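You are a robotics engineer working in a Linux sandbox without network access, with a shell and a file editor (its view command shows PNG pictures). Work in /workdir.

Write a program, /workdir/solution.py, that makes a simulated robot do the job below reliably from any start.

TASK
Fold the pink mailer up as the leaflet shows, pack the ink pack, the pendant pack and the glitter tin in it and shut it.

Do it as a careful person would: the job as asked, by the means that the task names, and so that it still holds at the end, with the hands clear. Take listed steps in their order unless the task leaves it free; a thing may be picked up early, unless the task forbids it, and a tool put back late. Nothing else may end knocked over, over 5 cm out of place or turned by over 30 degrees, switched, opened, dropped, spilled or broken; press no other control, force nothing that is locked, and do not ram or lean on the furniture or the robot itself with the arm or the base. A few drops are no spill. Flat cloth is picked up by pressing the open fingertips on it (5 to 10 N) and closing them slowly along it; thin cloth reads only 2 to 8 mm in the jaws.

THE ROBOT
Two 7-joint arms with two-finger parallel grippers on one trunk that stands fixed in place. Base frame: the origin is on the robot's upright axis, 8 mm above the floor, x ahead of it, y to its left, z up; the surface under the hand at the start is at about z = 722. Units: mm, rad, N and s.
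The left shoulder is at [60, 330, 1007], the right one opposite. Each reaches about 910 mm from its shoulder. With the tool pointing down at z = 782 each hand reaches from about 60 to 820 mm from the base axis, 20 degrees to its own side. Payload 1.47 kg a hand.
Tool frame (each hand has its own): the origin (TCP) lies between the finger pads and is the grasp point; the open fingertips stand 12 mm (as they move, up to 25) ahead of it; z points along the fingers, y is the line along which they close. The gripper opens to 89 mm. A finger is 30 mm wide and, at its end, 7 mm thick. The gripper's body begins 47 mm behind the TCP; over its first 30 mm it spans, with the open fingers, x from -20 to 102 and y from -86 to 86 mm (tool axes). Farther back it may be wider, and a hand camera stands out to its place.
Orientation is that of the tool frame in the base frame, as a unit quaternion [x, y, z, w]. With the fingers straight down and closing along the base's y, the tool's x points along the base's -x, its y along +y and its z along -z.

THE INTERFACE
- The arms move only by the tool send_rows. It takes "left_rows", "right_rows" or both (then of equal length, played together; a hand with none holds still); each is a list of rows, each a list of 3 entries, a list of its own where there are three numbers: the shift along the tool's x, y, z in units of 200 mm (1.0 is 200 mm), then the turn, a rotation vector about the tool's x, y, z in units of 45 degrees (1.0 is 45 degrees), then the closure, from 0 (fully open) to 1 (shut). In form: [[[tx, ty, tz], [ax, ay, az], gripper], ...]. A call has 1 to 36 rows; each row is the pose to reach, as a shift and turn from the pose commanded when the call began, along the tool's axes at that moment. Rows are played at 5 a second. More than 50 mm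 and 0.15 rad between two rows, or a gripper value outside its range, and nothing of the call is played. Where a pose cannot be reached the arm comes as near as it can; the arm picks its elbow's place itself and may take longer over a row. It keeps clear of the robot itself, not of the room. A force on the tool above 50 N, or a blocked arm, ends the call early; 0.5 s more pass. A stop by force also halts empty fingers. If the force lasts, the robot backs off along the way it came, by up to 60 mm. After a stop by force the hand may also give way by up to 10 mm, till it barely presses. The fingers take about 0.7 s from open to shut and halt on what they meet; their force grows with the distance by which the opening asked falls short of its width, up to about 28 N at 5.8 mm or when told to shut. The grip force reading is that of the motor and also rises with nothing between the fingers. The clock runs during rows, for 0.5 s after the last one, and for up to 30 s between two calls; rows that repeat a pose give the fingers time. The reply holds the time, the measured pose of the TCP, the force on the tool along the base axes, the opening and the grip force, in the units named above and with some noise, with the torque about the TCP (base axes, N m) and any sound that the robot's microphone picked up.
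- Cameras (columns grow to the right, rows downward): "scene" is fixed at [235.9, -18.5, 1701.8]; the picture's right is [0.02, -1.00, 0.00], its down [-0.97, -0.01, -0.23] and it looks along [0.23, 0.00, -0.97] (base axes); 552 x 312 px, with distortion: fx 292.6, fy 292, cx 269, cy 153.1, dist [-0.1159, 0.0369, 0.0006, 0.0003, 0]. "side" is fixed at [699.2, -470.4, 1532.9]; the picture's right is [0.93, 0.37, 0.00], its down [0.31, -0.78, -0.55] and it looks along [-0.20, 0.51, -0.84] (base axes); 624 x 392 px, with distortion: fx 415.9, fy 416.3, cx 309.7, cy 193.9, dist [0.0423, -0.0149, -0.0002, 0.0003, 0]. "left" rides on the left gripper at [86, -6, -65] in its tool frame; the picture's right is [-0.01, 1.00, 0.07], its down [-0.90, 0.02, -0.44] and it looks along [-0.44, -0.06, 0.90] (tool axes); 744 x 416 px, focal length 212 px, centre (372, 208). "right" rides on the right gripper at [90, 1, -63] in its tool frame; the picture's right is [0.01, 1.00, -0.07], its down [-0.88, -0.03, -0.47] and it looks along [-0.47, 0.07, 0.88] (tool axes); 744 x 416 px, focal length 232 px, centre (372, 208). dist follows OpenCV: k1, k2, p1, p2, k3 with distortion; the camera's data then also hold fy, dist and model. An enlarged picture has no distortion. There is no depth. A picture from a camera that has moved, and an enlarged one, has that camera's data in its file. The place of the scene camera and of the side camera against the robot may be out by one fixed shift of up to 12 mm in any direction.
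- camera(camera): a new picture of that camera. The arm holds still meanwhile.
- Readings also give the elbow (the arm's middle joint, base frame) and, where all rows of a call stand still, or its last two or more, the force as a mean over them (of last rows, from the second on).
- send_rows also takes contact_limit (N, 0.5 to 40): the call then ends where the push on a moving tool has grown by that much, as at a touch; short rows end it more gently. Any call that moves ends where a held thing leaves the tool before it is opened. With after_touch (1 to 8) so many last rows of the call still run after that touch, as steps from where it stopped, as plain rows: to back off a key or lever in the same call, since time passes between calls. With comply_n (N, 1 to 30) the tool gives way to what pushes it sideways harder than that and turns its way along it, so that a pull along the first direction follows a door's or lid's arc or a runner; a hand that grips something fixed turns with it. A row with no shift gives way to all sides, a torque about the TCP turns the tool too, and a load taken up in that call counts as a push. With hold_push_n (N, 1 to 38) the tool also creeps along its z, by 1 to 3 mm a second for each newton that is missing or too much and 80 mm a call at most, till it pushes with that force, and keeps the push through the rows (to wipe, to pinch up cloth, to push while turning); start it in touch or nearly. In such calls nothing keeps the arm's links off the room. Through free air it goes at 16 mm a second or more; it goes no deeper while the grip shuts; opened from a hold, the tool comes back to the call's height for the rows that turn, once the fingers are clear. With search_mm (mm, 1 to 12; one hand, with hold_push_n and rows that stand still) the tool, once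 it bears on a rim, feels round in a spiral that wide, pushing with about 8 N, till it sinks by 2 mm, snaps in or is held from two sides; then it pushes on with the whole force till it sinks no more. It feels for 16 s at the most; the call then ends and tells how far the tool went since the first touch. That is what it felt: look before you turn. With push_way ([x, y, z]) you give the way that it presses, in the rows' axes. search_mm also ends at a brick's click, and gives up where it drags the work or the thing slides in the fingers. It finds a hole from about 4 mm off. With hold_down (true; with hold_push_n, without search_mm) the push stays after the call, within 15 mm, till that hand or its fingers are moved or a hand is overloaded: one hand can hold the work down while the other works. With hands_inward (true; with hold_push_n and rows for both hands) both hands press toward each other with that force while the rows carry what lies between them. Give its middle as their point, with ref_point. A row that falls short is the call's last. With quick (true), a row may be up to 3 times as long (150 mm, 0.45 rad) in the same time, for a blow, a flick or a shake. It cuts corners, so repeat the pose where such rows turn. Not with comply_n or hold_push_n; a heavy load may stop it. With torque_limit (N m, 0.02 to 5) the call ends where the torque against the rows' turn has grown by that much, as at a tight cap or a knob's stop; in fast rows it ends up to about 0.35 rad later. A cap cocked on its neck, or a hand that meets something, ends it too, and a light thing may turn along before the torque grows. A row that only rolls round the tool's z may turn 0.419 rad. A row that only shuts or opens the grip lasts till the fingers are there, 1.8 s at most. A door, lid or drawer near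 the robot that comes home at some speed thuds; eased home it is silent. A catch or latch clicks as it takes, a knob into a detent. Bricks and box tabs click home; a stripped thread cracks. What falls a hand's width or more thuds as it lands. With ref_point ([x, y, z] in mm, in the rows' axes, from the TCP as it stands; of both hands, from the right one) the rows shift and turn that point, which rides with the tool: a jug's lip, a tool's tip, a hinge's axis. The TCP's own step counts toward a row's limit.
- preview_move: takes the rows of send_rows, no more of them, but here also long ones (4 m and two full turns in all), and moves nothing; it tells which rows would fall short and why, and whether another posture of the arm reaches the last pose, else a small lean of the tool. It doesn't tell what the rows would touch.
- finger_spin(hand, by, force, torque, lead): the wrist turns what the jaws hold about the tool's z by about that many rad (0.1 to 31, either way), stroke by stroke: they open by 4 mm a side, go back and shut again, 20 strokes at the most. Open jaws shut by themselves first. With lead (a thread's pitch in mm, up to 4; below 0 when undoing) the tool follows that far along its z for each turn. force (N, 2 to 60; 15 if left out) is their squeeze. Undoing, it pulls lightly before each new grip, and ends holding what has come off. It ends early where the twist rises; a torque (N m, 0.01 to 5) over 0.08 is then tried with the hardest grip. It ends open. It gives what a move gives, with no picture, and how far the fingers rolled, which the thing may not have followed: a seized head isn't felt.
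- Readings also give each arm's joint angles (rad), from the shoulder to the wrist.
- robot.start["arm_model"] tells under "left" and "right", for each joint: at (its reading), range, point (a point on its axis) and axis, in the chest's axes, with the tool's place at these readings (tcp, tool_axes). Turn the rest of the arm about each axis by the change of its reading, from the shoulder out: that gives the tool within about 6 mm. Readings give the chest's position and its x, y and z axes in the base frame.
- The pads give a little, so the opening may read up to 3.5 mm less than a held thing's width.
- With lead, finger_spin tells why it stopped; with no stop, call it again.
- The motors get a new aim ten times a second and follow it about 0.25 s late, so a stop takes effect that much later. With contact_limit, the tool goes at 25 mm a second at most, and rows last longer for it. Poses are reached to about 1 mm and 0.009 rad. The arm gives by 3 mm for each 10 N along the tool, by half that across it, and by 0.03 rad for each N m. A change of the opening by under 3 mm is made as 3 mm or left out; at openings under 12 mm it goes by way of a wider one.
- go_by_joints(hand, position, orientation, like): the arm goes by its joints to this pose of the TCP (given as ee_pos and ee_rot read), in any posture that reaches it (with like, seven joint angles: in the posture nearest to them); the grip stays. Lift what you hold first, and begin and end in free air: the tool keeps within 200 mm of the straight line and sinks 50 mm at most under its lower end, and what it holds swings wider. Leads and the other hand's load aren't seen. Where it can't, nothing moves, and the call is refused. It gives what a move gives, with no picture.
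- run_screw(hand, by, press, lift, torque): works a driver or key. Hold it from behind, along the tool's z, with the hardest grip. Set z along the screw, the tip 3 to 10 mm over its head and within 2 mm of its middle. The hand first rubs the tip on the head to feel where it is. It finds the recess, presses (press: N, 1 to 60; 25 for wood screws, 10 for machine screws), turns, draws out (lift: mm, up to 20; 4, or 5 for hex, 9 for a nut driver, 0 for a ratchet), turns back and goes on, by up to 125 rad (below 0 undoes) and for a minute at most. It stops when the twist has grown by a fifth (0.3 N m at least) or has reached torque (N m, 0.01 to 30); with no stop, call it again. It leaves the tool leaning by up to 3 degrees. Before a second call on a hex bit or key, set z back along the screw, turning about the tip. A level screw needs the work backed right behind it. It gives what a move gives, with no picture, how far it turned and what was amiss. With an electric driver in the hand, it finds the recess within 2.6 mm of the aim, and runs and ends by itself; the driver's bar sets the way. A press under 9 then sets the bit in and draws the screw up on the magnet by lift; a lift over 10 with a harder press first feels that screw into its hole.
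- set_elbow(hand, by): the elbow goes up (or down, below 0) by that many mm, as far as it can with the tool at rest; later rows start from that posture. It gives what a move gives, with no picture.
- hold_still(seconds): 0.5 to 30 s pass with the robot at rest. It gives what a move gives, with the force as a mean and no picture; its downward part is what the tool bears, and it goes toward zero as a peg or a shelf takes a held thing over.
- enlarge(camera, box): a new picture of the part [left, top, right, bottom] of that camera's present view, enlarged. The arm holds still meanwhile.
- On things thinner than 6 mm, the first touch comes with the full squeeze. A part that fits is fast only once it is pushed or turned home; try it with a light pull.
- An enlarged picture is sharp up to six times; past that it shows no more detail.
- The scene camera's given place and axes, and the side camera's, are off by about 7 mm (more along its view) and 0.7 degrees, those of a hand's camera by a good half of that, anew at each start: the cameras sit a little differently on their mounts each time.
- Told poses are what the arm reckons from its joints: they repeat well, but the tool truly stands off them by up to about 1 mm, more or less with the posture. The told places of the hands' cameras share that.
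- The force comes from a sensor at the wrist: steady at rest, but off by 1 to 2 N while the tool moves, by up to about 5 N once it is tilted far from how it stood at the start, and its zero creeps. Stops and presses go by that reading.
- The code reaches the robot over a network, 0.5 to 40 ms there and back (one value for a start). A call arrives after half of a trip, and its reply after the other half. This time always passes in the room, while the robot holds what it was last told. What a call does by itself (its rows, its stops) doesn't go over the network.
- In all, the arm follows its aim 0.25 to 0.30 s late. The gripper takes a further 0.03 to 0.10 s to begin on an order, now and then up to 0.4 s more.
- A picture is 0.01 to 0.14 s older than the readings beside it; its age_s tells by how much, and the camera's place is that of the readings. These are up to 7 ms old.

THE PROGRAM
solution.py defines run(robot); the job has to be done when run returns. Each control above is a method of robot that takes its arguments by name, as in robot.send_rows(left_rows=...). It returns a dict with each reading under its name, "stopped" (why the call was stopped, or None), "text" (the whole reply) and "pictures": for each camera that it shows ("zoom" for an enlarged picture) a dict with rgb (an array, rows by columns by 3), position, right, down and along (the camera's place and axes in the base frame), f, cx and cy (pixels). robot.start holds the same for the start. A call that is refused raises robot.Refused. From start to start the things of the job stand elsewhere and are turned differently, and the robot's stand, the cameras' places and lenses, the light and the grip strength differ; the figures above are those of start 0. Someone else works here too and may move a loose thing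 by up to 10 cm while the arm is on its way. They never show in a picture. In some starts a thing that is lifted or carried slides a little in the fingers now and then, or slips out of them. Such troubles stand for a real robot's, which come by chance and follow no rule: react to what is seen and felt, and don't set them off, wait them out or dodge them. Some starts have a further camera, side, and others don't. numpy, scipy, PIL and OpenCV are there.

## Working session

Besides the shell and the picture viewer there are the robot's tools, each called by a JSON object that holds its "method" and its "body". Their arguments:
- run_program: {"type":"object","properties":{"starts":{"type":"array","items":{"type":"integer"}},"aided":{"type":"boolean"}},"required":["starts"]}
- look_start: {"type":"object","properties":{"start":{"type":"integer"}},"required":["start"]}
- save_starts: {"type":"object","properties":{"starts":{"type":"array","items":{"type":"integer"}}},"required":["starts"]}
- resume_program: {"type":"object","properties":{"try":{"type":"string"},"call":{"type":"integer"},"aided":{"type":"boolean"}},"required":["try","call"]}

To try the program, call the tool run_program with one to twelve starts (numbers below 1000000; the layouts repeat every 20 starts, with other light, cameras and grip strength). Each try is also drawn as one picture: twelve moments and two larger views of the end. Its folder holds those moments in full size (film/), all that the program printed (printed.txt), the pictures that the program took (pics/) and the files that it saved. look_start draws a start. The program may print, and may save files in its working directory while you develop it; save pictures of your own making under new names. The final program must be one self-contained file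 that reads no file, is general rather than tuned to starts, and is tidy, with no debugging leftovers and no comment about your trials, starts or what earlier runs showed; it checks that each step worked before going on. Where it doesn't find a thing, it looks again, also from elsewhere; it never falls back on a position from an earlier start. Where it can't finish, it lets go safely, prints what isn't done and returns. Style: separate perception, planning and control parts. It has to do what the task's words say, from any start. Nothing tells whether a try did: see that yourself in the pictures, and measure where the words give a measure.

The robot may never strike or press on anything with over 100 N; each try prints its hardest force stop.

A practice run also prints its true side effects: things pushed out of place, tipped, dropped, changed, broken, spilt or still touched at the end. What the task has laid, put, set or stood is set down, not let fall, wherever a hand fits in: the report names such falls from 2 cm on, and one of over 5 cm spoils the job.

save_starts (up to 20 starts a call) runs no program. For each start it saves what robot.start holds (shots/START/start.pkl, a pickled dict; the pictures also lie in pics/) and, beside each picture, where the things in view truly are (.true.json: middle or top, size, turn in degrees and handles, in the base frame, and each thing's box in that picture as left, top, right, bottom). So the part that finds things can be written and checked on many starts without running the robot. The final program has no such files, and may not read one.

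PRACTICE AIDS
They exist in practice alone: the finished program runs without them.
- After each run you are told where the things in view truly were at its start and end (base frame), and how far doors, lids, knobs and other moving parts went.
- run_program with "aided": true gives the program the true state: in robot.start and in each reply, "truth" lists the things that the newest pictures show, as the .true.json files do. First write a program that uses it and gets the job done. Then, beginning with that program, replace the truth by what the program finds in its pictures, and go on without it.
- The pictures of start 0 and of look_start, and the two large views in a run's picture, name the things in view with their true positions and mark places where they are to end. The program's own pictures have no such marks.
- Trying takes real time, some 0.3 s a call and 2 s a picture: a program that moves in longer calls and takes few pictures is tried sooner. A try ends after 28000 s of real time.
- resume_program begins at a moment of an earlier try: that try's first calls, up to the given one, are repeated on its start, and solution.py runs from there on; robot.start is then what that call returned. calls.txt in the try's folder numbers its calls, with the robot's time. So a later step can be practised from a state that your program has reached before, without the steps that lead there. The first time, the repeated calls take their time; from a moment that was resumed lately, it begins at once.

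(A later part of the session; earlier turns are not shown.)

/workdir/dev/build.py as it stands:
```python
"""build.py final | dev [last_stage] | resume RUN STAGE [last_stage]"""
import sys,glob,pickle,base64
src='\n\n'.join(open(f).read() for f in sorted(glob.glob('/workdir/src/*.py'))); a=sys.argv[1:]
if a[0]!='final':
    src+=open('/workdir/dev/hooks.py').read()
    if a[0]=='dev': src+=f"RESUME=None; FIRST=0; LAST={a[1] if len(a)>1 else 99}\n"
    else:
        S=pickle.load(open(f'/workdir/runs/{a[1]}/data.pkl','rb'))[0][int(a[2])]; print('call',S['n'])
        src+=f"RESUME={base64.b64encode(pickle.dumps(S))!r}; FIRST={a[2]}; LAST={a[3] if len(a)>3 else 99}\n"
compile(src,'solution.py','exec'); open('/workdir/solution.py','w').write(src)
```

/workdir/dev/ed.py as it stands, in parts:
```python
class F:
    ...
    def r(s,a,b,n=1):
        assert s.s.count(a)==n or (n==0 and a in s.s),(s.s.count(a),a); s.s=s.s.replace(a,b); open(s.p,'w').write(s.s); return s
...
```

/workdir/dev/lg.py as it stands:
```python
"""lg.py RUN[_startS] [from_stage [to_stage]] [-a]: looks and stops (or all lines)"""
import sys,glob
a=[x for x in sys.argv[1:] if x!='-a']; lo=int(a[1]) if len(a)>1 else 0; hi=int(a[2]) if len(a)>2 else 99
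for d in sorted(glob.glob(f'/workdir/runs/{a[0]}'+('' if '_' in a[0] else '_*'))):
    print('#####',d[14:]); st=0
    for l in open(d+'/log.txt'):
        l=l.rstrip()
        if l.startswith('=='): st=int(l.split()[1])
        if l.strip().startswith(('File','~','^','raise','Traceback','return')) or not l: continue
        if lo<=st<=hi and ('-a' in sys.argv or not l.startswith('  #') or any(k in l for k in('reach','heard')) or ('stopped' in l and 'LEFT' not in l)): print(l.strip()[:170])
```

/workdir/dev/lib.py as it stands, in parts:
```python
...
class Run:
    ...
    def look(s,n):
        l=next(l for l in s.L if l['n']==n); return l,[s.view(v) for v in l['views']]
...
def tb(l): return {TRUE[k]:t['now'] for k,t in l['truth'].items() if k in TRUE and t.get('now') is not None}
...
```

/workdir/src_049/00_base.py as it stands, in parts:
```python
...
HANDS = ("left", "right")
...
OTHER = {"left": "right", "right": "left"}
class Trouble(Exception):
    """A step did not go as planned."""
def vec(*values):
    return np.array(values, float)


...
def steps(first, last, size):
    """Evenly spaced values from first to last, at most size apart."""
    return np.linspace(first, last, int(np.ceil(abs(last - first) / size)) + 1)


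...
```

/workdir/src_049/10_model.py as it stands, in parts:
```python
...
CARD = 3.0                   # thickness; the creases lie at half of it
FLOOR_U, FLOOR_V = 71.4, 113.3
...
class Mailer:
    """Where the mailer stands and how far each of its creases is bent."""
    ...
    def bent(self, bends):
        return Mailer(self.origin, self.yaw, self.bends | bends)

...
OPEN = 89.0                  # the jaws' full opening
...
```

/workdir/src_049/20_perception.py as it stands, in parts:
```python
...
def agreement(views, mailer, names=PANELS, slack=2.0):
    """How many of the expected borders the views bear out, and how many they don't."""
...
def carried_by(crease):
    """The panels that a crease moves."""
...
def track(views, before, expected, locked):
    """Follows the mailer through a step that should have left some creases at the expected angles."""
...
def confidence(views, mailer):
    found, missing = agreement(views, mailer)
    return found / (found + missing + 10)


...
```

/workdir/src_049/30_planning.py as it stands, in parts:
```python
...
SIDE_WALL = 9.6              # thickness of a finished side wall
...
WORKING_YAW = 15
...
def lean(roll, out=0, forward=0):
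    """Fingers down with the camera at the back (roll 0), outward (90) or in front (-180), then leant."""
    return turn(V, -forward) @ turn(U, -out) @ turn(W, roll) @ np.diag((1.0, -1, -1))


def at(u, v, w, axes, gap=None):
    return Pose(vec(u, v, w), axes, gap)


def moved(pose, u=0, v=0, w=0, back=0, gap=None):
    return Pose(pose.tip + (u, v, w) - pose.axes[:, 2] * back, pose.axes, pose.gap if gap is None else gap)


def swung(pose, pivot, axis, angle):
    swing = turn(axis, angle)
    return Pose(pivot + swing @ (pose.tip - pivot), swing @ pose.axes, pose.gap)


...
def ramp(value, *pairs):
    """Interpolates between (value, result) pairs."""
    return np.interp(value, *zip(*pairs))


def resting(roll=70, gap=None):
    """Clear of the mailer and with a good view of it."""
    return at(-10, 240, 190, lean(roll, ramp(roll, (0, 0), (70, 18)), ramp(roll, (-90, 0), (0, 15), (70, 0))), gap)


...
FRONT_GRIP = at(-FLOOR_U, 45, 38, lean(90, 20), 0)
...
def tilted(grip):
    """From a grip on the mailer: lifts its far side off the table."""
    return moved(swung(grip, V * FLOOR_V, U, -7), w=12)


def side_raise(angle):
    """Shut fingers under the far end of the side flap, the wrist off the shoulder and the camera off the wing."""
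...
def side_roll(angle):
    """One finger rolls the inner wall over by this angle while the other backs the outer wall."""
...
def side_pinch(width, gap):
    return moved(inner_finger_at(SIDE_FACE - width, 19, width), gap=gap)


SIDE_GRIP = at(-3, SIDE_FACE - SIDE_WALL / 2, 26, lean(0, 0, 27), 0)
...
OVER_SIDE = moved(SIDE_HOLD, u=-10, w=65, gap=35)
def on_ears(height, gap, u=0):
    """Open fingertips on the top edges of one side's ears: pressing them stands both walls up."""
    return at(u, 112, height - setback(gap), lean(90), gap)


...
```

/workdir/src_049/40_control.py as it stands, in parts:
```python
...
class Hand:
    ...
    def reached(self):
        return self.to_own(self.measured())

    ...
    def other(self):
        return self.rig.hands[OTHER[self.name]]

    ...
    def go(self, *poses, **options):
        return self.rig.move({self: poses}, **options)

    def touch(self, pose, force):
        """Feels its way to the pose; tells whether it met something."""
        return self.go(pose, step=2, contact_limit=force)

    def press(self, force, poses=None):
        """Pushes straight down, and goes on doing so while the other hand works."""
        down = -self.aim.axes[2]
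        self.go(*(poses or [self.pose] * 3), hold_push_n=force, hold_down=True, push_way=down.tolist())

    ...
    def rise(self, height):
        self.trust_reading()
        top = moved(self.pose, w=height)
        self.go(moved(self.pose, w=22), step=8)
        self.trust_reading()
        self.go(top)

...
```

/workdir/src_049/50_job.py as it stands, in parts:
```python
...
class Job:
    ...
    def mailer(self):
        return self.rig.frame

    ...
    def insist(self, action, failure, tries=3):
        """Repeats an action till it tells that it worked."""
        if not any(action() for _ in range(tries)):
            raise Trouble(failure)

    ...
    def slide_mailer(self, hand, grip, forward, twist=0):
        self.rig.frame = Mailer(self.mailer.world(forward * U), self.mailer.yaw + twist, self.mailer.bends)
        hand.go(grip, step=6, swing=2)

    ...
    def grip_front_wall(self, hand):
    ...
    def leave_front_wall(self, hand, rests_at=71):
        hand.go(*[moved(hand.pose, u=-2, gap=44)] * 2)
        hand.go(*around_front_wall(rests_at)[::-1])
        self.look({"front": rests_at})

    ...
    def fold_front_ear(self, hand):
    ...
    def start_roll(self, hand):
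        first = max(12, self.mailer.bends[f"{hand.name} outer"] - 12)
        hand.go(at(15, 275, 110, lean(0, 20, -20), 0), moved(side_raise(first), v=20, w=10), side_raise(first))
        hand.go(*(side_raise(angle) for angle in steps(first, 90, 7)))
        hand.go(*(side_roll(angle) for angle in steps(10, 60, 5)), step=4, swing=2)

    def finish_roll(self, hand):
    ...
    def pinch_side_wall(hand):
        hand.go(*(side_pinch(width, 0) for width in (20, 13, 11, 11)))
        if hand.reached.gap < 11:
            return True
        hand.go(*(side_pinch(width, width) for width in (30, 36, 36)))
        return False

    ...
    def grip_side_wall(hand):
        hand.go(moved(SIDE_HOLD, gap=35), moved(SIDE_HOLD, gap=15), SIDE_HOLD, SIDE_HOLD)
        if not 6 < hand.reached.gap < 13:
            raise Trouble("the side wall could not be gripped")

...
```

```bash
cd /workdir; cat dev/lib.py | head -50; cat dev/retrack.py | head -30; cat dev/ed.py; cat dev/dry.py | head -90
```

```text
"""exec the src modules into this namespace + debugging helpers"""
import glob,pickle,json,time,sys
for _f in sorted(glob.glob('/workdir/src/*.py')): exec(compile(open(_f).read(),_f,'exec'))
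np.set_printoptions(precision=2,suppress=True,linewidth=200)
def overlay(view,m,k=1.):
    im=cv2.resize(np.uint8(view.rgb[...,::-1]*np.where(view.robot[...,None],(1,.8,.6),1)),None,fx=k,fy=k,interpolation=cv2.INTER_CUBIC if k>1 else cv2.INTER_AREA)
    b=borders(view,m); ms=border_misses(view,b,3)
    for p,d in zip(b.pixel,ms):
        if not np.isnan(d): cv2.circle(im,tuple(np.int32(((p+.5)*k-.5)*16)),16,(0,255,0) if abs(d)<1.5 else (0,255,255) if np.isfinite(d) else (255,0,0),-1,cv2.LINE_AA,4)
    return im
def montage(ims,n,f='/workdir/v/b.png'):
    H=max(i.shape[0] for i in ims); Wd=max(i.shape[1] for i in ims)
    ims=[np.pad(i,((0,H-i.shape[0]),(0,Wd-i.shape[1]),(0,0))) for i in ims]; ims+=[ims[0]*0]*(-len(ims)%n)
    cv2.imwrite(f,np.vstack([np.hstack(ims[i:i+n]) for i in range(0,len(ims),n)]))
def parts_of(r):
    out=[]
    for h in HANDS:
        R=Rotation.from_quat(r[h+'_ee_rot']).as_matrix(); t=vec(*r[h+'_ee_pos'])+R[:,2]*TIP
        out+=[block_points(b)@R.T+t for b in hand_blocks(min(89,max(0,r[h+'_finger_gap'])))]
    return out
def overlay(view,m,k=1.):
    im=cv2.resize(np.uint8(view.rgb[...,::-1]*np.where(np.isnan(view.clear),(1,.8,.6),1)),None,fx=k,fy=k,interpolation=cv2.INTER_CUBIC if k>1 else cv2.INTER_AREA)
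    if m is None: return im
    b=borders(view,m); ms=border_misses(view,b,3)
    for p,d,s in zip(b.pixel,ms,b.scale):
        if not np.isnan(d): cv2.circle(im,tuple(np.int32(((p+.5)*k-.5)*16)),24,(0,255,0) if abs(d)<1.5*max(1,s) else (0,255,255) if np.isfinite(d) else (255,0,0),-1,cv2.LINE_AA,4)
    return im
class Run:
    def __init__(s,name):
        s.d=f'/workdir/runs/{name}/'; s.S,s.L=pickle.load(open(s.d+'data.pkl','rb'))
        ns=[int(l.split()[0]) for l in open(s.d+'calls.txt') if l.split()[-1]=='enlarge']
        fs=sorted(glob.glob(s.d+'pics/*_zoom.png'),key=lambda f:int(f.split('/')[-1].split('_')[0]))
        s.f=dict(zip(ns[::-1],fs[::-1])); s.cams={}
        for k,c in s.S[max(s.S)]['cams'].items(): s.cams[k]=Camera(k); vars(s.cams[k]).update(c)
    def view(s,v): return View(s.cams[v['cam']],dict(v['pic'],rgb=cv2.imread(s.f[v['n']])[...,::-1]),v['parts'])
    def look(s,n):
        l=next(l for l in s.L if l['n']==n); return l,[s.view(v) for v in l['views']]
TRUE={'front wall':'front','back wall':'back','lid':'lid','tuck flap':'flap'}
for _h in HANDS: TRUE|={f'{_h} {a}':f'{_h} {b}' for a,b in(('front ear',)*2,('back ear',)*2,('outer wall','outer'),('wall top','ledge'),('inner wall','inner'),('lid wing','wing'))}
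def tb(l): return {TRUE[k]:t['now'] for k,t in l['truth'].items() if k in TRUE and t.get('now') is not None}
def shot(i):
    st=pickle.load(open(f'/workdir/shots/{i}/start.pkl','rb')); vs=[]
    T={t['name']:t for g in glob.glob(f'/workdir/shots/{i}/pics/*.true.json') for t in json.load(open(g))['things']}
    for c in ('scene',)+HANDS:
        p=dict(st['pictures'][c])
        if p.get('dist') is not None:
            K=np.array([[p['f'],0,p['cx']-.5],[0,p['f'],p['cy']-.5],[0,0,1.]]); p['rgb']=cv2.undistort(np.uint8(p['rgb']),K,np.array(p['dist']))
        vs.append(View(Camera(c),p,parts_of(st)))
    t=T['pink mailer']; return st,vs,T,Mailer((*t['centre'][:2],t['foot_top_z'][0]),t['yaw']+90)
"""retrack.py RUN[_startS] [from_n [to_n]]: run track() again on the saved looks"""
exec(open('/workdir/dev/lib.py').read())
SH={v:''.join(w[0] for w in k.split()).upper() for k,v in TRUE.items()}
a=sys.argv[1:]; lo=int(a[1]) if len(a)>1 else 0; hi=int(a[2]) if len(a)>2 else 9999
for d in sorted(glob.glob(f'/workdir/runs/{a[0]}'+('' if '_' in a[0] else '_*'))):
    r=Run(d.split('/')[-1]); print(d[14:])
    for l in r.L:
        if not lo<=l['n']<=hi: continue
        l,vs=r.look(l['n']); t0=time.time(); m=track(vs,Mailer(*l['before']),l['expected']); T=tb(l); t=l['truth'].get('pink mailer')
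        print(l['n'],l['where'],'%.1fs'%(time.time()-t0),'c%.2f'%confidence(vs,m),t and (-m.local(vec(*t['centre']))[:2]).round(1),*[f"{SH[k]}={b:.0f}"+(f"/{T[k]:.0f}" if k in T else '') for k,b in m.bends.items() if k in SH and abs(b)>2])
class F:
    def __init__(s,n):
        import glob; s.p=glob.glob(f'/workdir/src/{n}*')[0] if n[0].isdigit() else '/workdir/'+n; s.s=open(s.p).read()
    def r(s,a,b,n=1):
        assert s.s.count(a)==n or (n==0 and a in s.s),(s.s.count(a),a); s.s=s.s.replace(a,b); open(s.p,'w').write(s.s); return s
    def d(s,name,new):
        """replace a def (function or method) by new text"""
        import ast
        n=[x for x in ast.walk(ast.parse(s.s)) if isinstance(x,(ast.FunctionDef,ast.ClassDef)) and x.name==name]; assert len(n)==1,(name,len(n))
        L=s.s.split('\n'); e=n[0].end_lineno
        if not new:
            while e<len(L) and not L[e].strip(): e+=1
        s.s='\n'.join(L[:n[0].lineno-1]+(new.strip('\n').split('\n') if new else [])+L[e:]); open(s.p,'w').write(s.s); return s
"""Kinematic dry run of the job: catches code errors, hand-hand/table/panel contacts of the non-finger parts and joint limits."""
from lib import *
import lib,coll,kin,inspect
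class Fake:
    class Refused(Exception): pass
    def __init__(s,st):
        s.start=st; s.r={k:v for k,v in st.items()}; s.t=0; s.n=0; s.rows=[]
    def go_by_joints(s,hand,position,orientation,**k): s.r=dict(s.r,**{hand+'_ee_pos':position,hand+'_ee_rot':orientation}); return s.r
    def hold_still(s,**k): pass
    def send_rows(s,left_rows=None,right_rows=None,**k):
        s.n+=1; base={h:(vec(*s.r[h+'_ee_pos']),Rotation.from_quat(s.r[h+'_ee_rot']).as_matrix()) for h in HANDS}; s.t+=.5+.2*len(left_rows or right_rows)
        fr=[f for f in inspect.stack(0) if f.filename.endswith('50_job.py') and f.function!='both'][0]; s.r=dict(s.r,stopped=None,text='')
        for i in range(len(left_rows or right_rows)):
            for h,rows in(('left',left_rows),('right',right_rows)):
                if rows:
                    p,R=base[h]; p1=p+R@rows[i][0]*200; R1=Rotation.from_matrix(R)*Rotation.from_rotvec(vec(*rows[i][1])*45,degrees=True)
                    assert np.linalg.norm(p1-s.r[h+'_ee_pos'])<50 and (Rotation.from_quat(s.r[h+'_ee_rot']).inv()*R1).magnitude()<.15
                    s.r[h+'_ee_pos'],s.r[h+'_ee_rot'],s.r[h+'_finger_gap']=p1,R1.as_quat(),max(89*(1-rows[i][2]),s.thick or {'grip_side_wall':9,'pinch_side_wall':9,'attempt':3}.get(fr.function,0))
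                    s.job.rig.readings=s.r; s.rows.append((f'{fr.function}:{fr.lineno}',h,{n:x.measured() for n,x in s.job.rig.hands.items()},s.job.mailer))
                    if 'contact_limit' in k and s.job.rig.hands[h].reached.tip[2]<=3: s.r['stopped']=f'row {i+1}'; return s.r
        return s.r
REAL=lib.learn_colours
def dry(i):
    custom=None; SV=type('V',(),dict(clutter=lambda s,p:0))()
    if isinstance(i,str) and ',' in i: custom=vec(*map(float,i.split(','))); i=3
    i=int(i); _,st,O,yaw=LAY[i]; M0=Mailer(O,yaw)
    if custom is not None: O,yaw=vec(*custom[:2],O[2]),custom[2]
    f=Fake(st); f.thick=0; job=f.job=Job(f); M=Mailer(O,yaw)
    T={t['name']:t for g in glob.glob(f'/workdir/shots/{i}/pics/*.true.json') for t in json.load(open(g))['things']}
    if custom is None: vs=shot(i)[1]; REAL(vs,M); SV=vs[0]
    for t in THINGS: T[t.name]['centre']=M.world(M0.local(vec(*T[t.name]['centre'])))
    job.view=lambda *a:SV; lib.sweep_for_mailer=lambda *a:(1,M); lib.learn_colours=lambda *a:0; lib.calibrate=lambda *a:M; lib.confidence=lambda *a:1
    lib.spot_thing=lambda v,t,mid,reach,*a:Sighting(1,mid if reach==40 else vec(*T[t.name]['centre'][:2],O[2]),T[t.name]['yaw'])
    def look(e=None,*a,**k): job.rig.frame=job.mailer.bent(e or {}); return job.mailer.bends
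    job.look=look; pk=job.pack
    def pack(t,*a): f.thick=t.width; pk(t,*a); f.thick=0; T[t.name]['centre']=O
    job.pack=pack; job.is_packed=lambda *a:True
    for k,(n,fn) in enumerate(job.stages()): fn()
    return f
LAY=list(kin.layouts())
if sys.argv[1]=='c':
    f=dry(int(sys.argv[2])); print(f.n,'calls',f.t,'s',f.job.first.name); out={}
    for w,h,P,m in f.rows:
        wp=lambda p:(m.local(p.tip),m.axes.T@p.axes,1-p.gap/89)
        ang={''.join(x[0] for x in k.replace('outer','o w').replace('ledge','w t').replace('inner','i w').replace('wing','l w').split()).upper():v for k,v in m.bends.items() if ' ' in k}|dict(FW=m.bends['front'],BW=m.bends['back'],L=m.bends['lid'],TF=m.bends['flap'])
        far=np.linalg.norm(P['left'].tip-P['right'].tip)>260
        for k,d in coll.near(wp(P[h]),ang,4,None if far else wp(P[OTHER[h]])).items():
            if not k.startswith(('tip','fing')) or 'other' in k: out.setdefault((w,h[0]),set()).add(k.replace('+','').replace('-',''))
    for k,v in out.items(): print(*k,*sorted(v))
elif sys.argv[1]=='p':
    out={}
    for i in map(int,sys.argv[2:]):
        f=dry(i)
        for w,h,P,m in f.rows:
            p=P[h]; S=vec(60,330*SIDE[h],1007); c=p.tip-272*p.axes[:,2]; d=np.linalg.norm(c-S)
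            pts=np.vstack([block_points(b) for b in hand_blocks(p.gap)[:6]])@p.axes.T+p.tip; low=pts[pts[:,2]<1060]
            b=np.linalg.norm((low-S)[:,:2],axis=1).min() if len(low) else 999
            e=p.axes.T@(S+vec(-30,50*SIDE[h],285)-c); q7=abs(np.degrees(np.arctan2(e[1],e[0])))
            tag=f"{i}{'F' if h==f.job.first.name else 'S'}"
            for k,v,lim in(('d',d,235),('b',b,160),('q',q7,22)):
                if v<lim: o=out.setdefault(w,{}); o[k,tag]=min(o.get((k,tag),999),v)
    for w,o in sorted(out.items(),key=lambda e:int(e[0].split(':')[1])): print(w,*[f'{k}{v:.0f}@{t}' for (k,t),v in sorted(o.items())])
elif sys.argv[1]=='a':
    from multiprocessing import Pool
    unit=lambda v:v/np.linalg.norm(v,axis=-1,keepdims=True); dot=lambda a,b:(a*b).sum(-1,keepdims=True)
    def arm(h,tips,R,sw):
        S=vec(60,330*SIDE[h],1007); z=R[:,:,2]; J=tips-272*z; Wc=J-76*unit((J-S)-dot(J-S,z)*z)
        for _ in range(8):
            d=np.linalg.norm(Wc-S,axis=1,keepdims=True); n=(Wc-S)/d; dd=d.clip(60,648.9); a=(298**2-351.5**2+dd**2)/(2*dd); up=unit(W-n*n[:,2:]); o=np.cross(up,n)*SIDE[h]
            e=up*cos(sw)+o*sin(sw); E=S+n*a+e*np.sqrt((298**2-a**2).clip(0)); g=unit(Wc-E); k=unit(e-dot(e,g)*g); f=g*cos(12.7)-k*sin(12.7); x=unit(f-dot(f,z)*z); Wc=.5*Wc+.5*(J-76*x)
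        q7=np.degrees(np.arctan2(dot(-x,R[:,:,1]),dot(-x,R[:,:,0])))[:,0]
        return dict(up=(S+0*E,E),fore=(Wc-343*f,Wc),l6=(Wc,J),l7=(J-z*40,tips-z*175),grip=(tips-z*175,tips-z*85),cam=(tips+R@(60,0,-115),tips+R@(100,0,-105))),d[:,0],abs(q7)
    def one(i):
        f=dry(i); out={}; t=np.linspace(0,1,12)[None,:,None]; hs=np.array([r[1] for r in f.rows])
        def note(k,vals,bad,lo=True):
            for j in np.flatnonzero(bad):
                key=(f.rows[j][0],k,f"{i}{'F' if hs[j]==f.job.first.name else 'S'}"); out[key]=(min if lo else max)(out.get(key,vals[j]),vals[j])
        for sw,lim in((0,95),(-30,65)):
            A={h:arm(h,np.array([r[2][h].tip for r in f.rows]),np.array([r[2][h].axes for r in f.rows]),sw) for h in HANDS}
            pts=[np.concatenate([a[:,None]+t*(b-a)[:,None] for a,b in A[h][0].values()],1).astype(np.float32) for h in HANDS]
            dm=np.array([np.linalg.norm(a[:,None]-b,axis=-1).min() for a,b in zip(*pts)]); note('A' if sw==0 else 'a',dm,dm<lim)
            if sw==0:
                for h in HANDS: note('far',A[h][1],(hs==h)&(A[h][1]>635),False); note('near',A[h][1],(hs==h)&(A[h][1]<175)); note('q',A[h][2],(hs==h)&(A[h][2]<5))
        return out
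    L=[x for a in sys.argv[2:] for x in (map(str,range(20)) if a=='all' else [a])]; res={}
    for o in Pool(4).map(one,L):
        for (w,k,t),v in o.items(): res.setdefault(w,{}).setdefault(k,[]).append((v*(-1 if k=='far' else 1),t))
    for w,o in sorted(res.items(),key=lambda e:int(e[0].split(':')[1])): print(w,*[k+' '+' '.join(f'{abs(v):.0f}@{t}' for v,t in sorted(vs)[:3])+(f' +{len(vs)-3}' if len(vs)>3 else '')+';' for k,vs in o.items()])
```

```bash
cd /workdir; cat > /tmp/e.py <<'EOF'
exec(open('/workdir/dev/lib.py').read())
for d in sorted(glob.glob('/workdir/runs/04[1369]_*')):
    try: r=Run(d.split('/')[-1])
    except Exception as e: continue
    ls=[l for l in r.L if l['where']=='lock_second_side']
    if not ls: continue
    h=OTHER[r.S[max(r.S)]['first']]
    l,vs=r.look(ls[0]['n']); ears=[f'{h} front ear',f'{h} back ear']
    m=track(vs,Mailer(*l['before']).bent(dict.fromkeys(ears,40)),l['expected']|dict.fromkeys(ears,87),set()); T=tb(l)
    print(d[14:],*[f"{m.bends[e]:.0f}/{T.get(e,np.nan):.0f}" for e in ears+[h+' outer',h+' ledge']],end=' | ')
    if len(ls)>1:
        l,vs=r.look(ls[1]['n']); m=Mailer(*l['after'])
        print(*['%.0f/%.0f'%agreement(vs,m,carried_by(k+' outer')) for k in HANDS],'c%.2f'%confidence(vs,m))
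    else: print()
EOF
python3 /tmp/e.py; python3 dev/lg.py 046_start56 7 7 -a | cut -c1-150 | head -30
```

```text
041_start0 79/nan 78/nan 25/nan 4/nan | 74/19 110/25 c0.75
041_start12 81/nan 80/nan 29/nan 3/nan | 132/27 99/12 c0.72
041_start15 81/nan 80/nan 29/nan -4/nan | 141/33 116/20 c0.78
041_start18 80/nan 77/nan 24/nan -6/nan | 99/24 85/24 c0.76
043_start10 81/nan 77/nan 28/nan -1/nan | 108/22 143/35 c0.74
043_start2 80/nan 77/nan 25/nan 3/nan | 117/34 124/8 c0.77
043_start4 80/nan 82/nan 37/nan -2/nan | 117/23 115/21 c0.78
043_start5 80/nan 79/nan 27/nan -2/nan | 83/52 115/47 c0.66
043_start6 83/nan 80/nan 30/nan 2/nan | 83/58 90/36 c0.66
043_start7 84/nan 82/nan 31/nan -2/nan | 125/21 127/19 c0.76
043_start8 78/nan 79/nan 23/nan -3/nan | 105/30 114/30 c0.78
043_start9 81/nan 83/nan 28/nan -3/nan | 100/22 110/44 c0.78
046_start41 81/nan 77/nan 29/nan 1/nan | 80/28 114/26 c0.70
046_start43 84/nan 81/nan 32/nan -2/nan | 100/41 117/19 c0.75
046_start45 82/nan 81/nan 28/nan -3/nan | 94/36 119/22 c0.70
046_start51 84/nan 80/nan 33/nan -3/nan | 115/24 98/14 c0.78
046_start53 81/nan 90/nan 30/nan -0/nan | 85/29 132/33 c0.64
046_start54 79/nan 78/nan 27/nan 4/nan | 113/27 121/18 c0.78
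046_start55 79/nan 76/nan 28/nan -3/nan | 98/30 85/36 c0.63
046_start56 72/nan 76/nan 18/nan 6/nan | 86/19 45/105 c0.65
046_start57 83/nan 79/nan 31/nan -2/nan | 117/21 118/44 c0.73
046_start59 81/nan 78/nan 25/nan 3/nan | 106/28 133/19 c0.77
049_start132 87/nan 82/nan 29/nan 8/nan | 114/24 84/13 c0.76
049_start54 86/nan 81/nan 35/nan 4/nan | 143/24 112/28 c0.77
049_start56 82/nan 84/nan 33/nan -2/nan | 83/22 156/16 c0.83
##### 046_start56
== 7 locking the second side wall call 202 t=291.4 first=left
#205 LOOK lock_second_side c0.79 369,-3,723 -0.9 err 1.5,1.0 0.1 FW=89/89 BW=92/89
#206 start_roll r 14,255,11 F -1,-1,-2
#207 start_roll r -20,117,114 F -1,-1,-1
#208 start_roll r -14,91,82 F -0,-0,-0 gap 68.0
#209 finish_roll r -23,108,18 F 0,0,0 gap 14.1
#210 pinch_side_wall r -22,110,24 F -0,3,-2 gap 3.2
#211 finish_roll r -22,110,25 F 0,0,0 gap 12.8
#212 finish_roll r -3,110,26 F 1,1,0 gap 12.8
#213 finish_roll r -2,110,26 F 1,0,0 gap 9.9
#214 finish_roll r -2,111,10 e 0.7,0.7,5.3 F -1,-1,22 gap 9.9
#215 finish_roll r -3,110,27 F 1,0,0 gap 35.2
#216 pinch_side_wall r -20,109,25 e 1.7,-0.5,0.8 F 5,0,0 gap 2.9 oF -4,2,3
#217 finish_roll r -22,110,24 F 0,0,0 gap 12.8
#218 finish_roll r -4,110,26 F 1,0,0 gap 12.8
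#219 finish_roll r -4,110,26 F 1,0,0 gap 9.9
#220 finish_roll r -3,111,10 e 0.2,0.7,5.3 F -4,-0,26 gap 9.9
#221 finish_roll r -3,110,26 F 0,0,0 gap 35.2
#222 pinch_side_wall r -20,109,25 e 1.8,-0.1,1.3 F 4,0,0 gap 2.9 oF -4,2,3
#223 finish_roll r -22,111,25 F 1,0,0 gap 12.8
#224 finish_roll r -3,110,26 F 0,0,0 gap 12.8
#225 finish_roll r -3,109,25 F 1,0,0 gap 9.9
#226 finish_roll r -3,110,10 e -0.0,0.2,5.3 F -5,0,26 gap 9.9
#227 finish_roll r -3,110,26 F 0,1,0 gap 35.2
#230 LOOK finish_roll c0.81 370,-3,723 -0.7 err 1.5,0.9 0.3 ROW=91/9 RWT=90/32 RIW=90/1
#231 lock_second_side l -16,110,33 F 0,1,-0 gap 34.4
#231 lock_second_side r -16,110,34 F 0,0,0 gap 35.2
#232 lock_second_side l -10,240,191 F -0,0,0 gap 34.4
#232 lock_second_side r -10,240,190 F 1,0,-0 gap 35.2
```

```bash
cd /workdir; cat > /tmp/p.py <<'EOF'
exec(open('/workdir/dev/ed.py').read())
j=F('50')
j.r('''            self.grip_front_wall(hand.other)
            self.insist(lambda: self.fold_back_ear(hand), "a back ear does not stay in")
            self.insist(lambda: self.fold_front_ear(hand), "a front ear does not stay in")
''','''            self.grip_front_wall(hand.other)
            self.face_robot(hand.other)
            self.fold_ears_by(hand)
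''')
j.r('''    def fold_back_ear(self, hand):''','''    def face_robot(self, hand):
        """Turns the mailer by its gripped front wall till both arms have room at its sides."""
        excess = self.mailer.yaw - np.clip(self.mailer.yaw, -WORKING_YAW, WORKING_YAW)
        if abs(excess) > 2:
            self.slide_mailer(hand, FRONT_GRIP, 0, -excess)
            hand.go(FRONT_HOLD)
            hand.other.go(resting())
            self.look()

    def fold_ears_by(self, hand):
        self.insist(lambda: self.fold_back_ear(hand), "a back ear does not stay in")
        self.insist(lambda: self.fold_front_ear(hand), "a front ear does not stay in")

    def fold_back_ear(self, hand):''')
j.r('''        excess = self.mailer.yaw - np.clip(self.mailer.yaw, -WORKING_YAW, WORKING_YAW)
        if excess:
            self.second.go(resting())
            self.slide_mailer(self.first, FRONT_GRIP, 0, -excess)
            self.look()
''','')
j.r("*[FRONT_GRIP] * 3, moved(FRONT_GRIP, w=-2))","*[FRONT_GRIP] * 3, FRONT_HOLD)")
j.r("grip, under = moved(FRONT_GRIP, w=-2), side_raise(12)","under = side_raise(12)")
j.r("helper.go(tilted(grip), step=5, swing=1.5)","helper.go(tilted(FRONT_LEANT), step=5, swing=1.5)")
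j.r("helper.go(grip, step=5, swing=1.5)","helper.go(FRONT_LEANT, step=5, swing=1.5)")
j.r('''                    resting(0))
            return self.look({wall: 41})[wall] > 25''','''                    resting(0))
            helper.go(FRONT_HOLD, step=5, swing=1.5)
            return self.look({wall: 41})[wall] > 25''')
j.d('lock_first_side','''
    def lock_first_side(self):
        hand, helper = self.first, self.second
        self.leave_front_wall(helper)
        helper.go(on_ears(112, OPEN, -10), on_ears(84, OPEN))
        helper.go(*(on_ears(height, ramp(height, (63, 66), (72, OPEN))) for height in steps(75, 62, 3)), step=1.5)
        helper.press(12)
        self.look({"front": 90, "back": 90})
        self.lock_side(hand, lambda: helper.go(on_ears(66, 66, -2), step=2))
        self.grip_side_wall(hand)
        helper.rise(30)
        helper.go(moved(helper.pose, u=-30, w=30, gap=20), at(-30, 220, 150, lean(45, 15, 10)), resting(0, 0))
''')
j.r('''        self.start_roll(self.second)
        self.finish_roll(self.second)
''','''        self.lock_side(self.second)
''')
j.d('start_roll','''
    def lock_side(self, hand, midway=lambda: None):
        outer, ledge, inner = (f"{hand.name} {name}" for name in ("outer", "ledge", "inner"))

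        def attempt():
            first = max(12, self.mailer.bends[outer] - 12)
            hand.go(at(15, 275, 110, lean(0, 20, -20), 0), moved(side_raise(first), v=20, w=10), side_raise(first))
            hand.go(*(side_raise(angle) for angle in steps(first, 90, 7)))
            hand.go(*(side_roll(angle) for angle in steps(10, 60, 5)), step=4, swing=2)
            midway()
            hand.go(*(side_roll(angle) for angle in steps(70, 175, 5)), step=4, swing=2)
            if self.seat_inner_wall(hand):
                return True
            hand.go(*[moved(hand.pose, gap=35)] * 2, OVER_SIDE, resting())
            self.rig.frame = self.mailer.bent({outer: 0})
            self.look({outer: 40, ledge: 40})
            self.fold_ears_by(hand)
            return False
        self.insist(attempt, "an inner wall does not roll over", 2)
        self.rig.frame = self.mailer.bent(dict.fromkeys((outer, ledge, inner), 90))
        self.look()
''')
j.d('finish_roll','''
    def seat_inner_wall(self, hand):
        """Works the tabs into their slots till they click; tells whether the wall is in the jaws at all."""
        self.rig.clicks = 0
        for _ in range(3):
            self.insist(lambda: self.pinch_side_wall(hand), "an inner wall's tabs do not reach their slots", 6)
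            if hand.reached.gap < SIDE_WALL - 2:
                return False
            hand.go(*[moved(side_pinch(SIDE_WALL, 13), w=0.5)] * 2)
            hand.go(moved(SIDE_GRIP, gap=13), step=4)
            hand.go(*[moved(SIDE_GRIP, gap=10)] * 3)
            hand.touch(moved(SIDE_GRIP, w=-21, gap=10), 28)      # the palm presses the wall home
            hand.go(moved(SIDE_GRIP, w=-6, gap=10), *[moved(SIDE_GRIP, gap=35)] * 2)
            if self.rig.clicks >= 2:
                break
        return True
''')
j.r("helper.go(*(on_ears(height, ramp(height, (63, 66), (72, OPEN))) for height in steps(75, 62, 3)), step=1.5)","helper.go(*(on_ears(w, ramp(w, (63, 66), (65, 73), (72, OPEN))) for w in (75, 71, 68, 65, 63, 62)), step=1.5)")
p=F('30')
p.r('''FRONT_GRIP = at(-FLOOR_U, 45, 38, lean(90, 20), 0)
''','''FRONT_GRIP = at(-FLOOR_U, 45, 38, lean(90, 20), 0)
FRONT_HOLD = moved(FRONT_GRIP, w=-2)                                     # presses the mailer on the table
FRONT_LEANT = swung(FRONT_HOLD, vec(-FLOOR_U, 0, CARD / 2), V, -6)       # lifts the front ears off the side flaps
''')
EOF
python3 /tmp/p.py; cd dev; python3 dry.py c 3 | cut -c1-120 | head -30; python3 dry.py a 18 12 15 0 14 2>&1 | grep -o "^[a-z_]*:[0-9]*\|near[^;]*" | paste -s | sed 's/\([a-z_]*:[0-9]*\t\)*\([a-z_]*:[0-9]*\tnear\)/\n\2/g' | cut -c1-100; cd ..; python3 dev/build.py resume 046_start56 7 8
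```

```text
251 calls 507.30000000000007 s left
attempt:171 r knuck:FW
attempt:210 l knuck:LLW
attempt:280 l knuck:FW
attempt:284 l knuck:FW
attempt:280 r knuck:FW
attempt:284 r knuck:FW
attempt:320 l cam:LLW
<lambda>:297 r knuck:L knuck:RLW
attempt:322 l cam:LLW
pinch_side_wall:352 l knuck:LFE
seat_inner_wall:344 l body:LFE
lock_first_side:299 r knuck:L knuck:RLW
pinch_side_wall:352 r knuck:RFE
seat_inner_wall:344 r body:RFE
set_in:446 r knuck:RIW knuck:RWT
set_in:446 l body:FW knuck:LIW knuck:LWT
set_in:448 l knuck:LIW knuck:LWT
slide_mailer:71 l knuck:FW knuck:LFE knuck:LIW knuck:LOW knuck:LWT
bend_flap:481 r body:RLW knuck:RLW
bend_flap:482 r body:RLW knuck:RLW
sweep_wing:490 r knuck:RLW
pinch_wing:505 r body:RLW knuck:RLW
pinch_wing:506 r body:RLW knuck:RLW
square_wing:498 r body:RLW knuck:RLW
square_wing:499 r knuck:RLW
bend_lid_flaps:472 l cam:TF
sweep_wing:490 l knuck:LLW
pinch_wing:505 l knuck:LLW
pinch_wing:506 l knuck:LLW

raise_front_wall:132	near 171@12S	
raise_front_wall:135	near 169@12S	
lift_front_edge:147	near 174@12S	
lift_front_edge:148	near 174@12S	
lift_front_edge:157	near 168@12S	attempt:322	seat_inner_wall:342	seat_inner_wall:343	seat_inner_wall
call 202
```

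{"method": "resume_program", "body": {"try": "046_start56", "call": 202, "aided": true}}

```text
start 56: the program ran to its end; ended at 371 s after 41 calls; force stops 1, the hardest at 62 N; side effects: none; picture: runs/050_start56/film.png
truly, at the start (base frame, mm): pink mailer middle [356.0, -7.0, 725.0], turned -91.0 degrees; ink pack middle [666.0, -235.0, 732.0], turned -160.0 degrees; pink mailer inside top [360.0, -7.0, 726.0], turned -91.0 degrees; pendant pack middle [704.0, 206.0, 732.0], turned 21.0 degrees; glitter tin middle [727.0, 114.0, 731.0], turned 80.0 degrees; pink mailer left back ear middle [463.0, 133.0, 725.0], turned to 0.0 degrees (shut 90.0, open 0.0); pink mailer left inner wall middle [360.0, 214.0, 725.0], turned to 0.0 degrees (shut 90.0, open 0.0); hardener bottle middle [661.0, -455.0, 799.0], turned -148.0 degrees; pink mailer left wall top middle [359.0, 178.0, 725.0], turned to 0.0 degrees (shut 90.0, open 0.0); pink mailer left outer wall middle [359.0, 140.0, 725.0], turned to 0.0 degrees (shut 90.0, open 0.0); pink mailer right lid wing middle [564.0, -139.0, 725.0], turned to 0.0 degrees (shut 90.0, open 0.0); resin bottle middle [785.0, -380.0, 799.0], turned 3.0 degrees; pink mailer left lid wing middle [569.0, 116.0, 725.0], turned to 0.0 degrees (shut 90.0, open 0.0); pink mailer right back ear middle [457.0, -152.0, 725.0], turned to 0.0 degrees (shut 90.0, open 0.0); pink mailer left front ear middle [254.0, 137.0, 725.0], turned to -0.0 degrees (shut 90.0, open 0.0); pink mailer back wall middle [461.0, -9.0, 725.0], turned to -0.0 degrees (shut 90.0, open 0.0)
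truly, at the end (base frame, mm): pink mailer middle [363.0, 14.0, 725.0], turned -91.0 degrees; ink pack middle [666.0, -235.0, 732.0], turned -160.0 degrees; pink mailer inside top [367.0, 14.0, 726.0], turned -91.0 degrees; pendant pack middle [704.0, 206.0, 732.0], turned 21.0 degrees; glitter tin middle [727.0, 114.0, 731.0], turned 80.0 degrees; pink mailer left wall top middle [365.0, 124.0, 793.0], turned to 90.2 degrees (shut 90.0, open 0.0); pink mailer right inner wall middle [359.0, -191.0, 762.0], turned to 28.5 degrees (shut 90.0, open 0.0); pink mailer left front ear middle [326.0, 125.0, 758.0], turned to 89.6 degrees (shut 90.0, open 0.0); pink mailer right lid wing middle [451.0, -113.0, 864.0], turned to -25.5 degrees (shut 90.0, open 0.0); pink mailer left inner wall middle [365.0, 121.0, 759.0], turned to 89.2 degrees (shut 90.0, open 0.0); pink mailer left outer wall middle [365.0, 128.0, 759.0], turned to 89.6 degrees (shut 90.0, open 0.0); pink mailer left lid wing middle [444.0, 140.0, 865.0], turned to 1.2 degrees (shut 90.0, open 0.0); pink mailer right wall top middle [360.0, -170.0, 733.0], turned to 22.7 degrees (shut 90.0, open 0.0); pink mailer left back ear middle [406.0, 124.0, 759.0], turned to 89.6 degrees (shut 90.0, open 0.0); pink mailer front wall middle [291.0, 15.0, 759.0], turned to 89.2 degrees (shut 90.0, open 0.0); pink mailer lid middle [442.0, 13.0, 863.0], turned to -1.2 degrees (shut 90.0, open 0.0)
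truly, parts that move: pink mailer left back ear turns from 90 (shut) to 0 (open) degrees: 0 at the start, -10.4 to 90 on the way, 89.6 at the end; pink mailer left inner wall turns from 90 (shut) to 0 (open) degrees: 0 at the start, 0 to 109.1 on the way, 89.2 at the end; pink mailer left wall top turns from 90 (shut) to 0 (open) degrees: 0 at the start, 0 to 91.7 on the way, 90.2 at the end; pink mailer left outer wall turns from 90 (shut) to 0 (open) degrees: 0 at the start, 0 to 90.4 on the way, 89.6 at the end; pink mailer right lid wing turns from 90 (shut) to 0 (open) degrees: 0 at the start, -25.6 to 0 on the way, -25.5 at the end; pink mailer left lid wing turns from 90 (shut) to 0 (open) degrees: 0 at the start, 0 to 1.5 on the way, 1.2 at the end; pink mailer right back ear turns from 90 (shut) to 0 (open) degrees: 0 at the start, -10.4 to 154.6 on the way, 84.2 at the end; pink mailer left front ear turns from 90 (shut) to 0 (open) degrees: -0 at the start, -14.5 to 90 on the way, 89.6 at the end
Stopped while locking the second side wall: stopped in row 12 (right hand): the force on the tool passed its limit at 62 N (the readings are from after the stop); the commanded pose is now the measured one.
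Not done: locking the second side wall, packing the things, bending the flap and the wings, shutting the lid
```

```bash
cd /workdir; python3 dev/lg.py 050_start56 7 7 -a | cut -c1-150 | head -40
```

```text
##### 050_start56
== 7 locking the second side wall call 202 t=291.4 first=left
#205 LOOK lock_second_side c0.80 369,-3,723 -0.9 err 1.5,0.9 0.1 FW=89/89 BW=93/89 L=-7/-2
#206 lock_side r 14,255,11 F -1,-1,-2
#207 lock_side r -20,117,115 F -1,-0,-1
#208 lock_side r -14,91,82 F -0,-0,2 gap 68.0
#209 lock_side r -22,108,18 F 0,0,0 gap 14.4
#210 pinch_side_wall r -23,110,23 F 0,2,-2 gap 3.2
#211 lock_side r -11,240,190 F -0,-0,-1 gap 34.7
#214 LOOK lock_side c0.74 370,-2,723 -0.8 err 1.5,1.8 0.2 ROW=3 RWT=51
#215 fold_back_ear r 51,208,95 F -1,-1,-1
#216 fold_back_ear r 53,71,16 F -4,3,0 oF 4,3,-0
#217 fold_back_ear r 40,141,25 F -1,-0,-1
#218 fold_back_ear r 0,191,120 F -0,-1,-1
#221 LOOK fold_back_ear c0.68 369,-4,723 -0.8 err 1.2,0.3 0.2 RBE=88/84 RIW=2/10 RLW=-2/-26
#222 fold_front_ear r -49,147,36 F 0,0,-0
#223 fold_front_ear r -49,73,37 F 1,0,-0
#224 fold_front_ear r -33,130,36 F -0,-0,-0
#225 fold_front_ear r -10,189,140 F -1,-1,-0
#228 LOOK fold_front_ear c0.70 369,-4,723 -0.9 err 2.0,-0.1 0.1 RFE=91 RIW=2/10 RLW=-2/-26
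#229 lock_side r 14,255,11 F -1,-0,-1
#230 lock_side r -21,118,114 F -1,0,-1
#231 lock_side r -14,90,82 F -1,-0,-1 gap 68.0
#232 lock_side r -23,108,19 F 0,0,0 gap 14.4
#233 pinch_side_wall r -22,110,24 F -0,1,-2 gap 3.2
#234 lock_side r -10,241,190 F -0,-0,-0 gap 34.7
#237 LOOK lock_side c0.72 369,-4,723 -0.7 err 1.0,-0.4 0.3 ROW=11 RWT=43 RIW=5/11 RLW=-2/-26
#238 fold_back_ear r 51,208,96 F -1,-0,-1
#239 fold_back_ear r 55,154,36 e 1.8,83.4,19.6 F -2,3,6 stopped in row 12 (right hand): the force on the tool passed its limit at 62 N (the readings a
go
played = self.play(hands, rows[:self.ROWS], options, elbow_shifts)
try: return _f(self,hands,rows,options,es)
<run_path>.Trouble: stopped in row 12 (right hand): the force on the tool passed its limit at 62 N (the readings are from after the stop); the command
#240  l -15,122,33 F 0,0,-0 gap 21.6  stops so far: 1, the hardest at 62 N
#241  l -53,120,136 F 0,0,0 gap 21.6  stops so far: 1, the hardest at 62 N
#242  r 55,152,35 F -1,-0,-1 gap 12.0  stops so far: 1, the hardest at 62 N
#243  r 33,214,124 F -0,-0,-1 gap 12.0  stops so far: 1, the hardest at 62 N
```

```bash
cd /workdir; cat > /tmp/p.py <<'EOF'
exec(open('/workdir/dev/ed.py').read())
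j=F('50')
j.d('lock_side','''
    def start_roll(self, hand):
        first = max(12, self.mailer.bends[f"{hand.name} outer"] - 12)
        hand.go(at(15, 275, 110, lean(0, 20, -20), 0), moved(side_raise(first), v=20, w=10), side_raise(first))
        hand.go(*(side_raise(angle) for angle in steps(first, 90, 7)))
        hand.go(*(side_roll(angle) for angle in steps(10, 60, 5)), step=4, swing=2)
''')
j.d('seat_inner_wall','''
    def finish_roll(self, hand):
        hand.go(*(side_roll(angle) for angle in steps(70, 175, 5)), step=4, swing=2)
        self.rig.clicks = 0
        self.insist(lambda: self.seat_inner_wall(hand), "an inner wall's tabs do not click into their slots")
        self.rig.frame = self.mailer.bent({f"{hand.name} {name}": 90 for name in ("outer", "ledge", "inner")})
        self.look()

    def seat_inner_wall(self, hand):
        self.insist(lambda: self.pinch_side_wall(hand), "an inner wall's tabs do not reach their slots", 6)
        if hand.reached.gap < SIDE_WALL - 2:
            raise Trouble("an inner wall has not rolled over")
        hand.go(*[moved(side_pinch(SIDE_WALL, 13), w=0.5)] * 2)
        hand.go(moved(SIDE_GRIP, gap=13), step=4)
        hand.go(*[moved(SIDE_GRIP, gap=10)] * 3)
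        hand.touch(moved(SIDE_GRIP, w=-21, gap=10), 28)      # the palm presses the wall home
        hand.go(moved(SIDE_GRIP, w=-6, gap=10), *[moved(SIDE_GRIP, gap=35)] * 2)
        return self.rig.clicks >= 2
''')
j.r('''        self.lock_side(hand, lambda: helper.go(on_ears(66, 66, -2), step=2))
''','''        self.start_roll(hand)
        helper.go(on_ears(66, 66, -2), step=2)
        self.finish_roll(hand)
''')
j.r('''        self.lock_side(self.second)
''','''        self.start_roll(self.second)
        self.finish_roll(self.second)
''')
EOF
sed -i "s/^j.d('seat_inner_wall'/j.d('seat_inner_wall'/" /tmp/p.py; python3 /tmp/p.py; grep -h "heard" runs/04[1369]_*/log.txt | awk '{print $2, $NF, NF}' | sort | uniq -c;  grep -h "heard" runs/04[1369]_*/log.txt | sed 's/.*heard/heard/' | sort | uniq -c; grep -h "pinch_side_wall" runs/04[1369]_*/log.txt | grep -o "gap [0-9.]*" | awk '$2<14{print $2}' | sort -n | paste -s; python3 dev/build.py dev
```

```text
      5 finish_roll click 11
     13 finish_roll click 13
     13 finish_roll click 14
     14 finish_roll click 15
      2 finish_roll click 16
      2 pinch_side_wall click 13
     49 heard: click, click
2.9	2.9	3.2	9.1	9.1	9.1	9.1	9.1	9.1	9.2	9.2	9.2	9.2	9.2	9.2	9.2	9.2	9.2	9.2	9.2	9.2	9.2	9.2	9.2	9.3	9.3	9.4	9.5	9.5	9.5	9.5	9.5	9.5	9.5	9.6	9.6	9.6	9.6	9.6	9.6	9.6	9.6	9.6	9.6	9.6	9.7	9.7	9.7	9.7	9.7	9.8	10.4	12.2	12.8	13.2
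```

```bash
cd /workdir; cat > /tmp/p.py <<'EOF'
exec(open('/workdir/dev/ed.py').read())
j=F('50')
j.d('finish_roll','''
    def finish_roll(self, hand):
        self.rig.clicks = 0
        hand.go(*(side_roll(angle) for angle in steps(70, 175, 5)), step=4, swing=2)
        clicked = any(self.seat_inner_wall(hand) for _ in range(3))
        self.rig.frame = self.mailer.bent({f"{hand.name} {name}": 90 for name in ("outer", "ledge", "inner")})
        if self.look()[f"{hand.name} outer"] < 84 and not clicked:
            raise Trouble("an inner wall's tabs do not stay in their slots")
''')
j.r('''    def seat_inner_wall(self, hand):
''','''    def seat_inner_wall(self, hand):
        """Tells whether both tabs have clicked into their slots."""
''')
EOF
python3 /tmp/p.py; python3 dev/build.py dev
```

```text
(no output)
```

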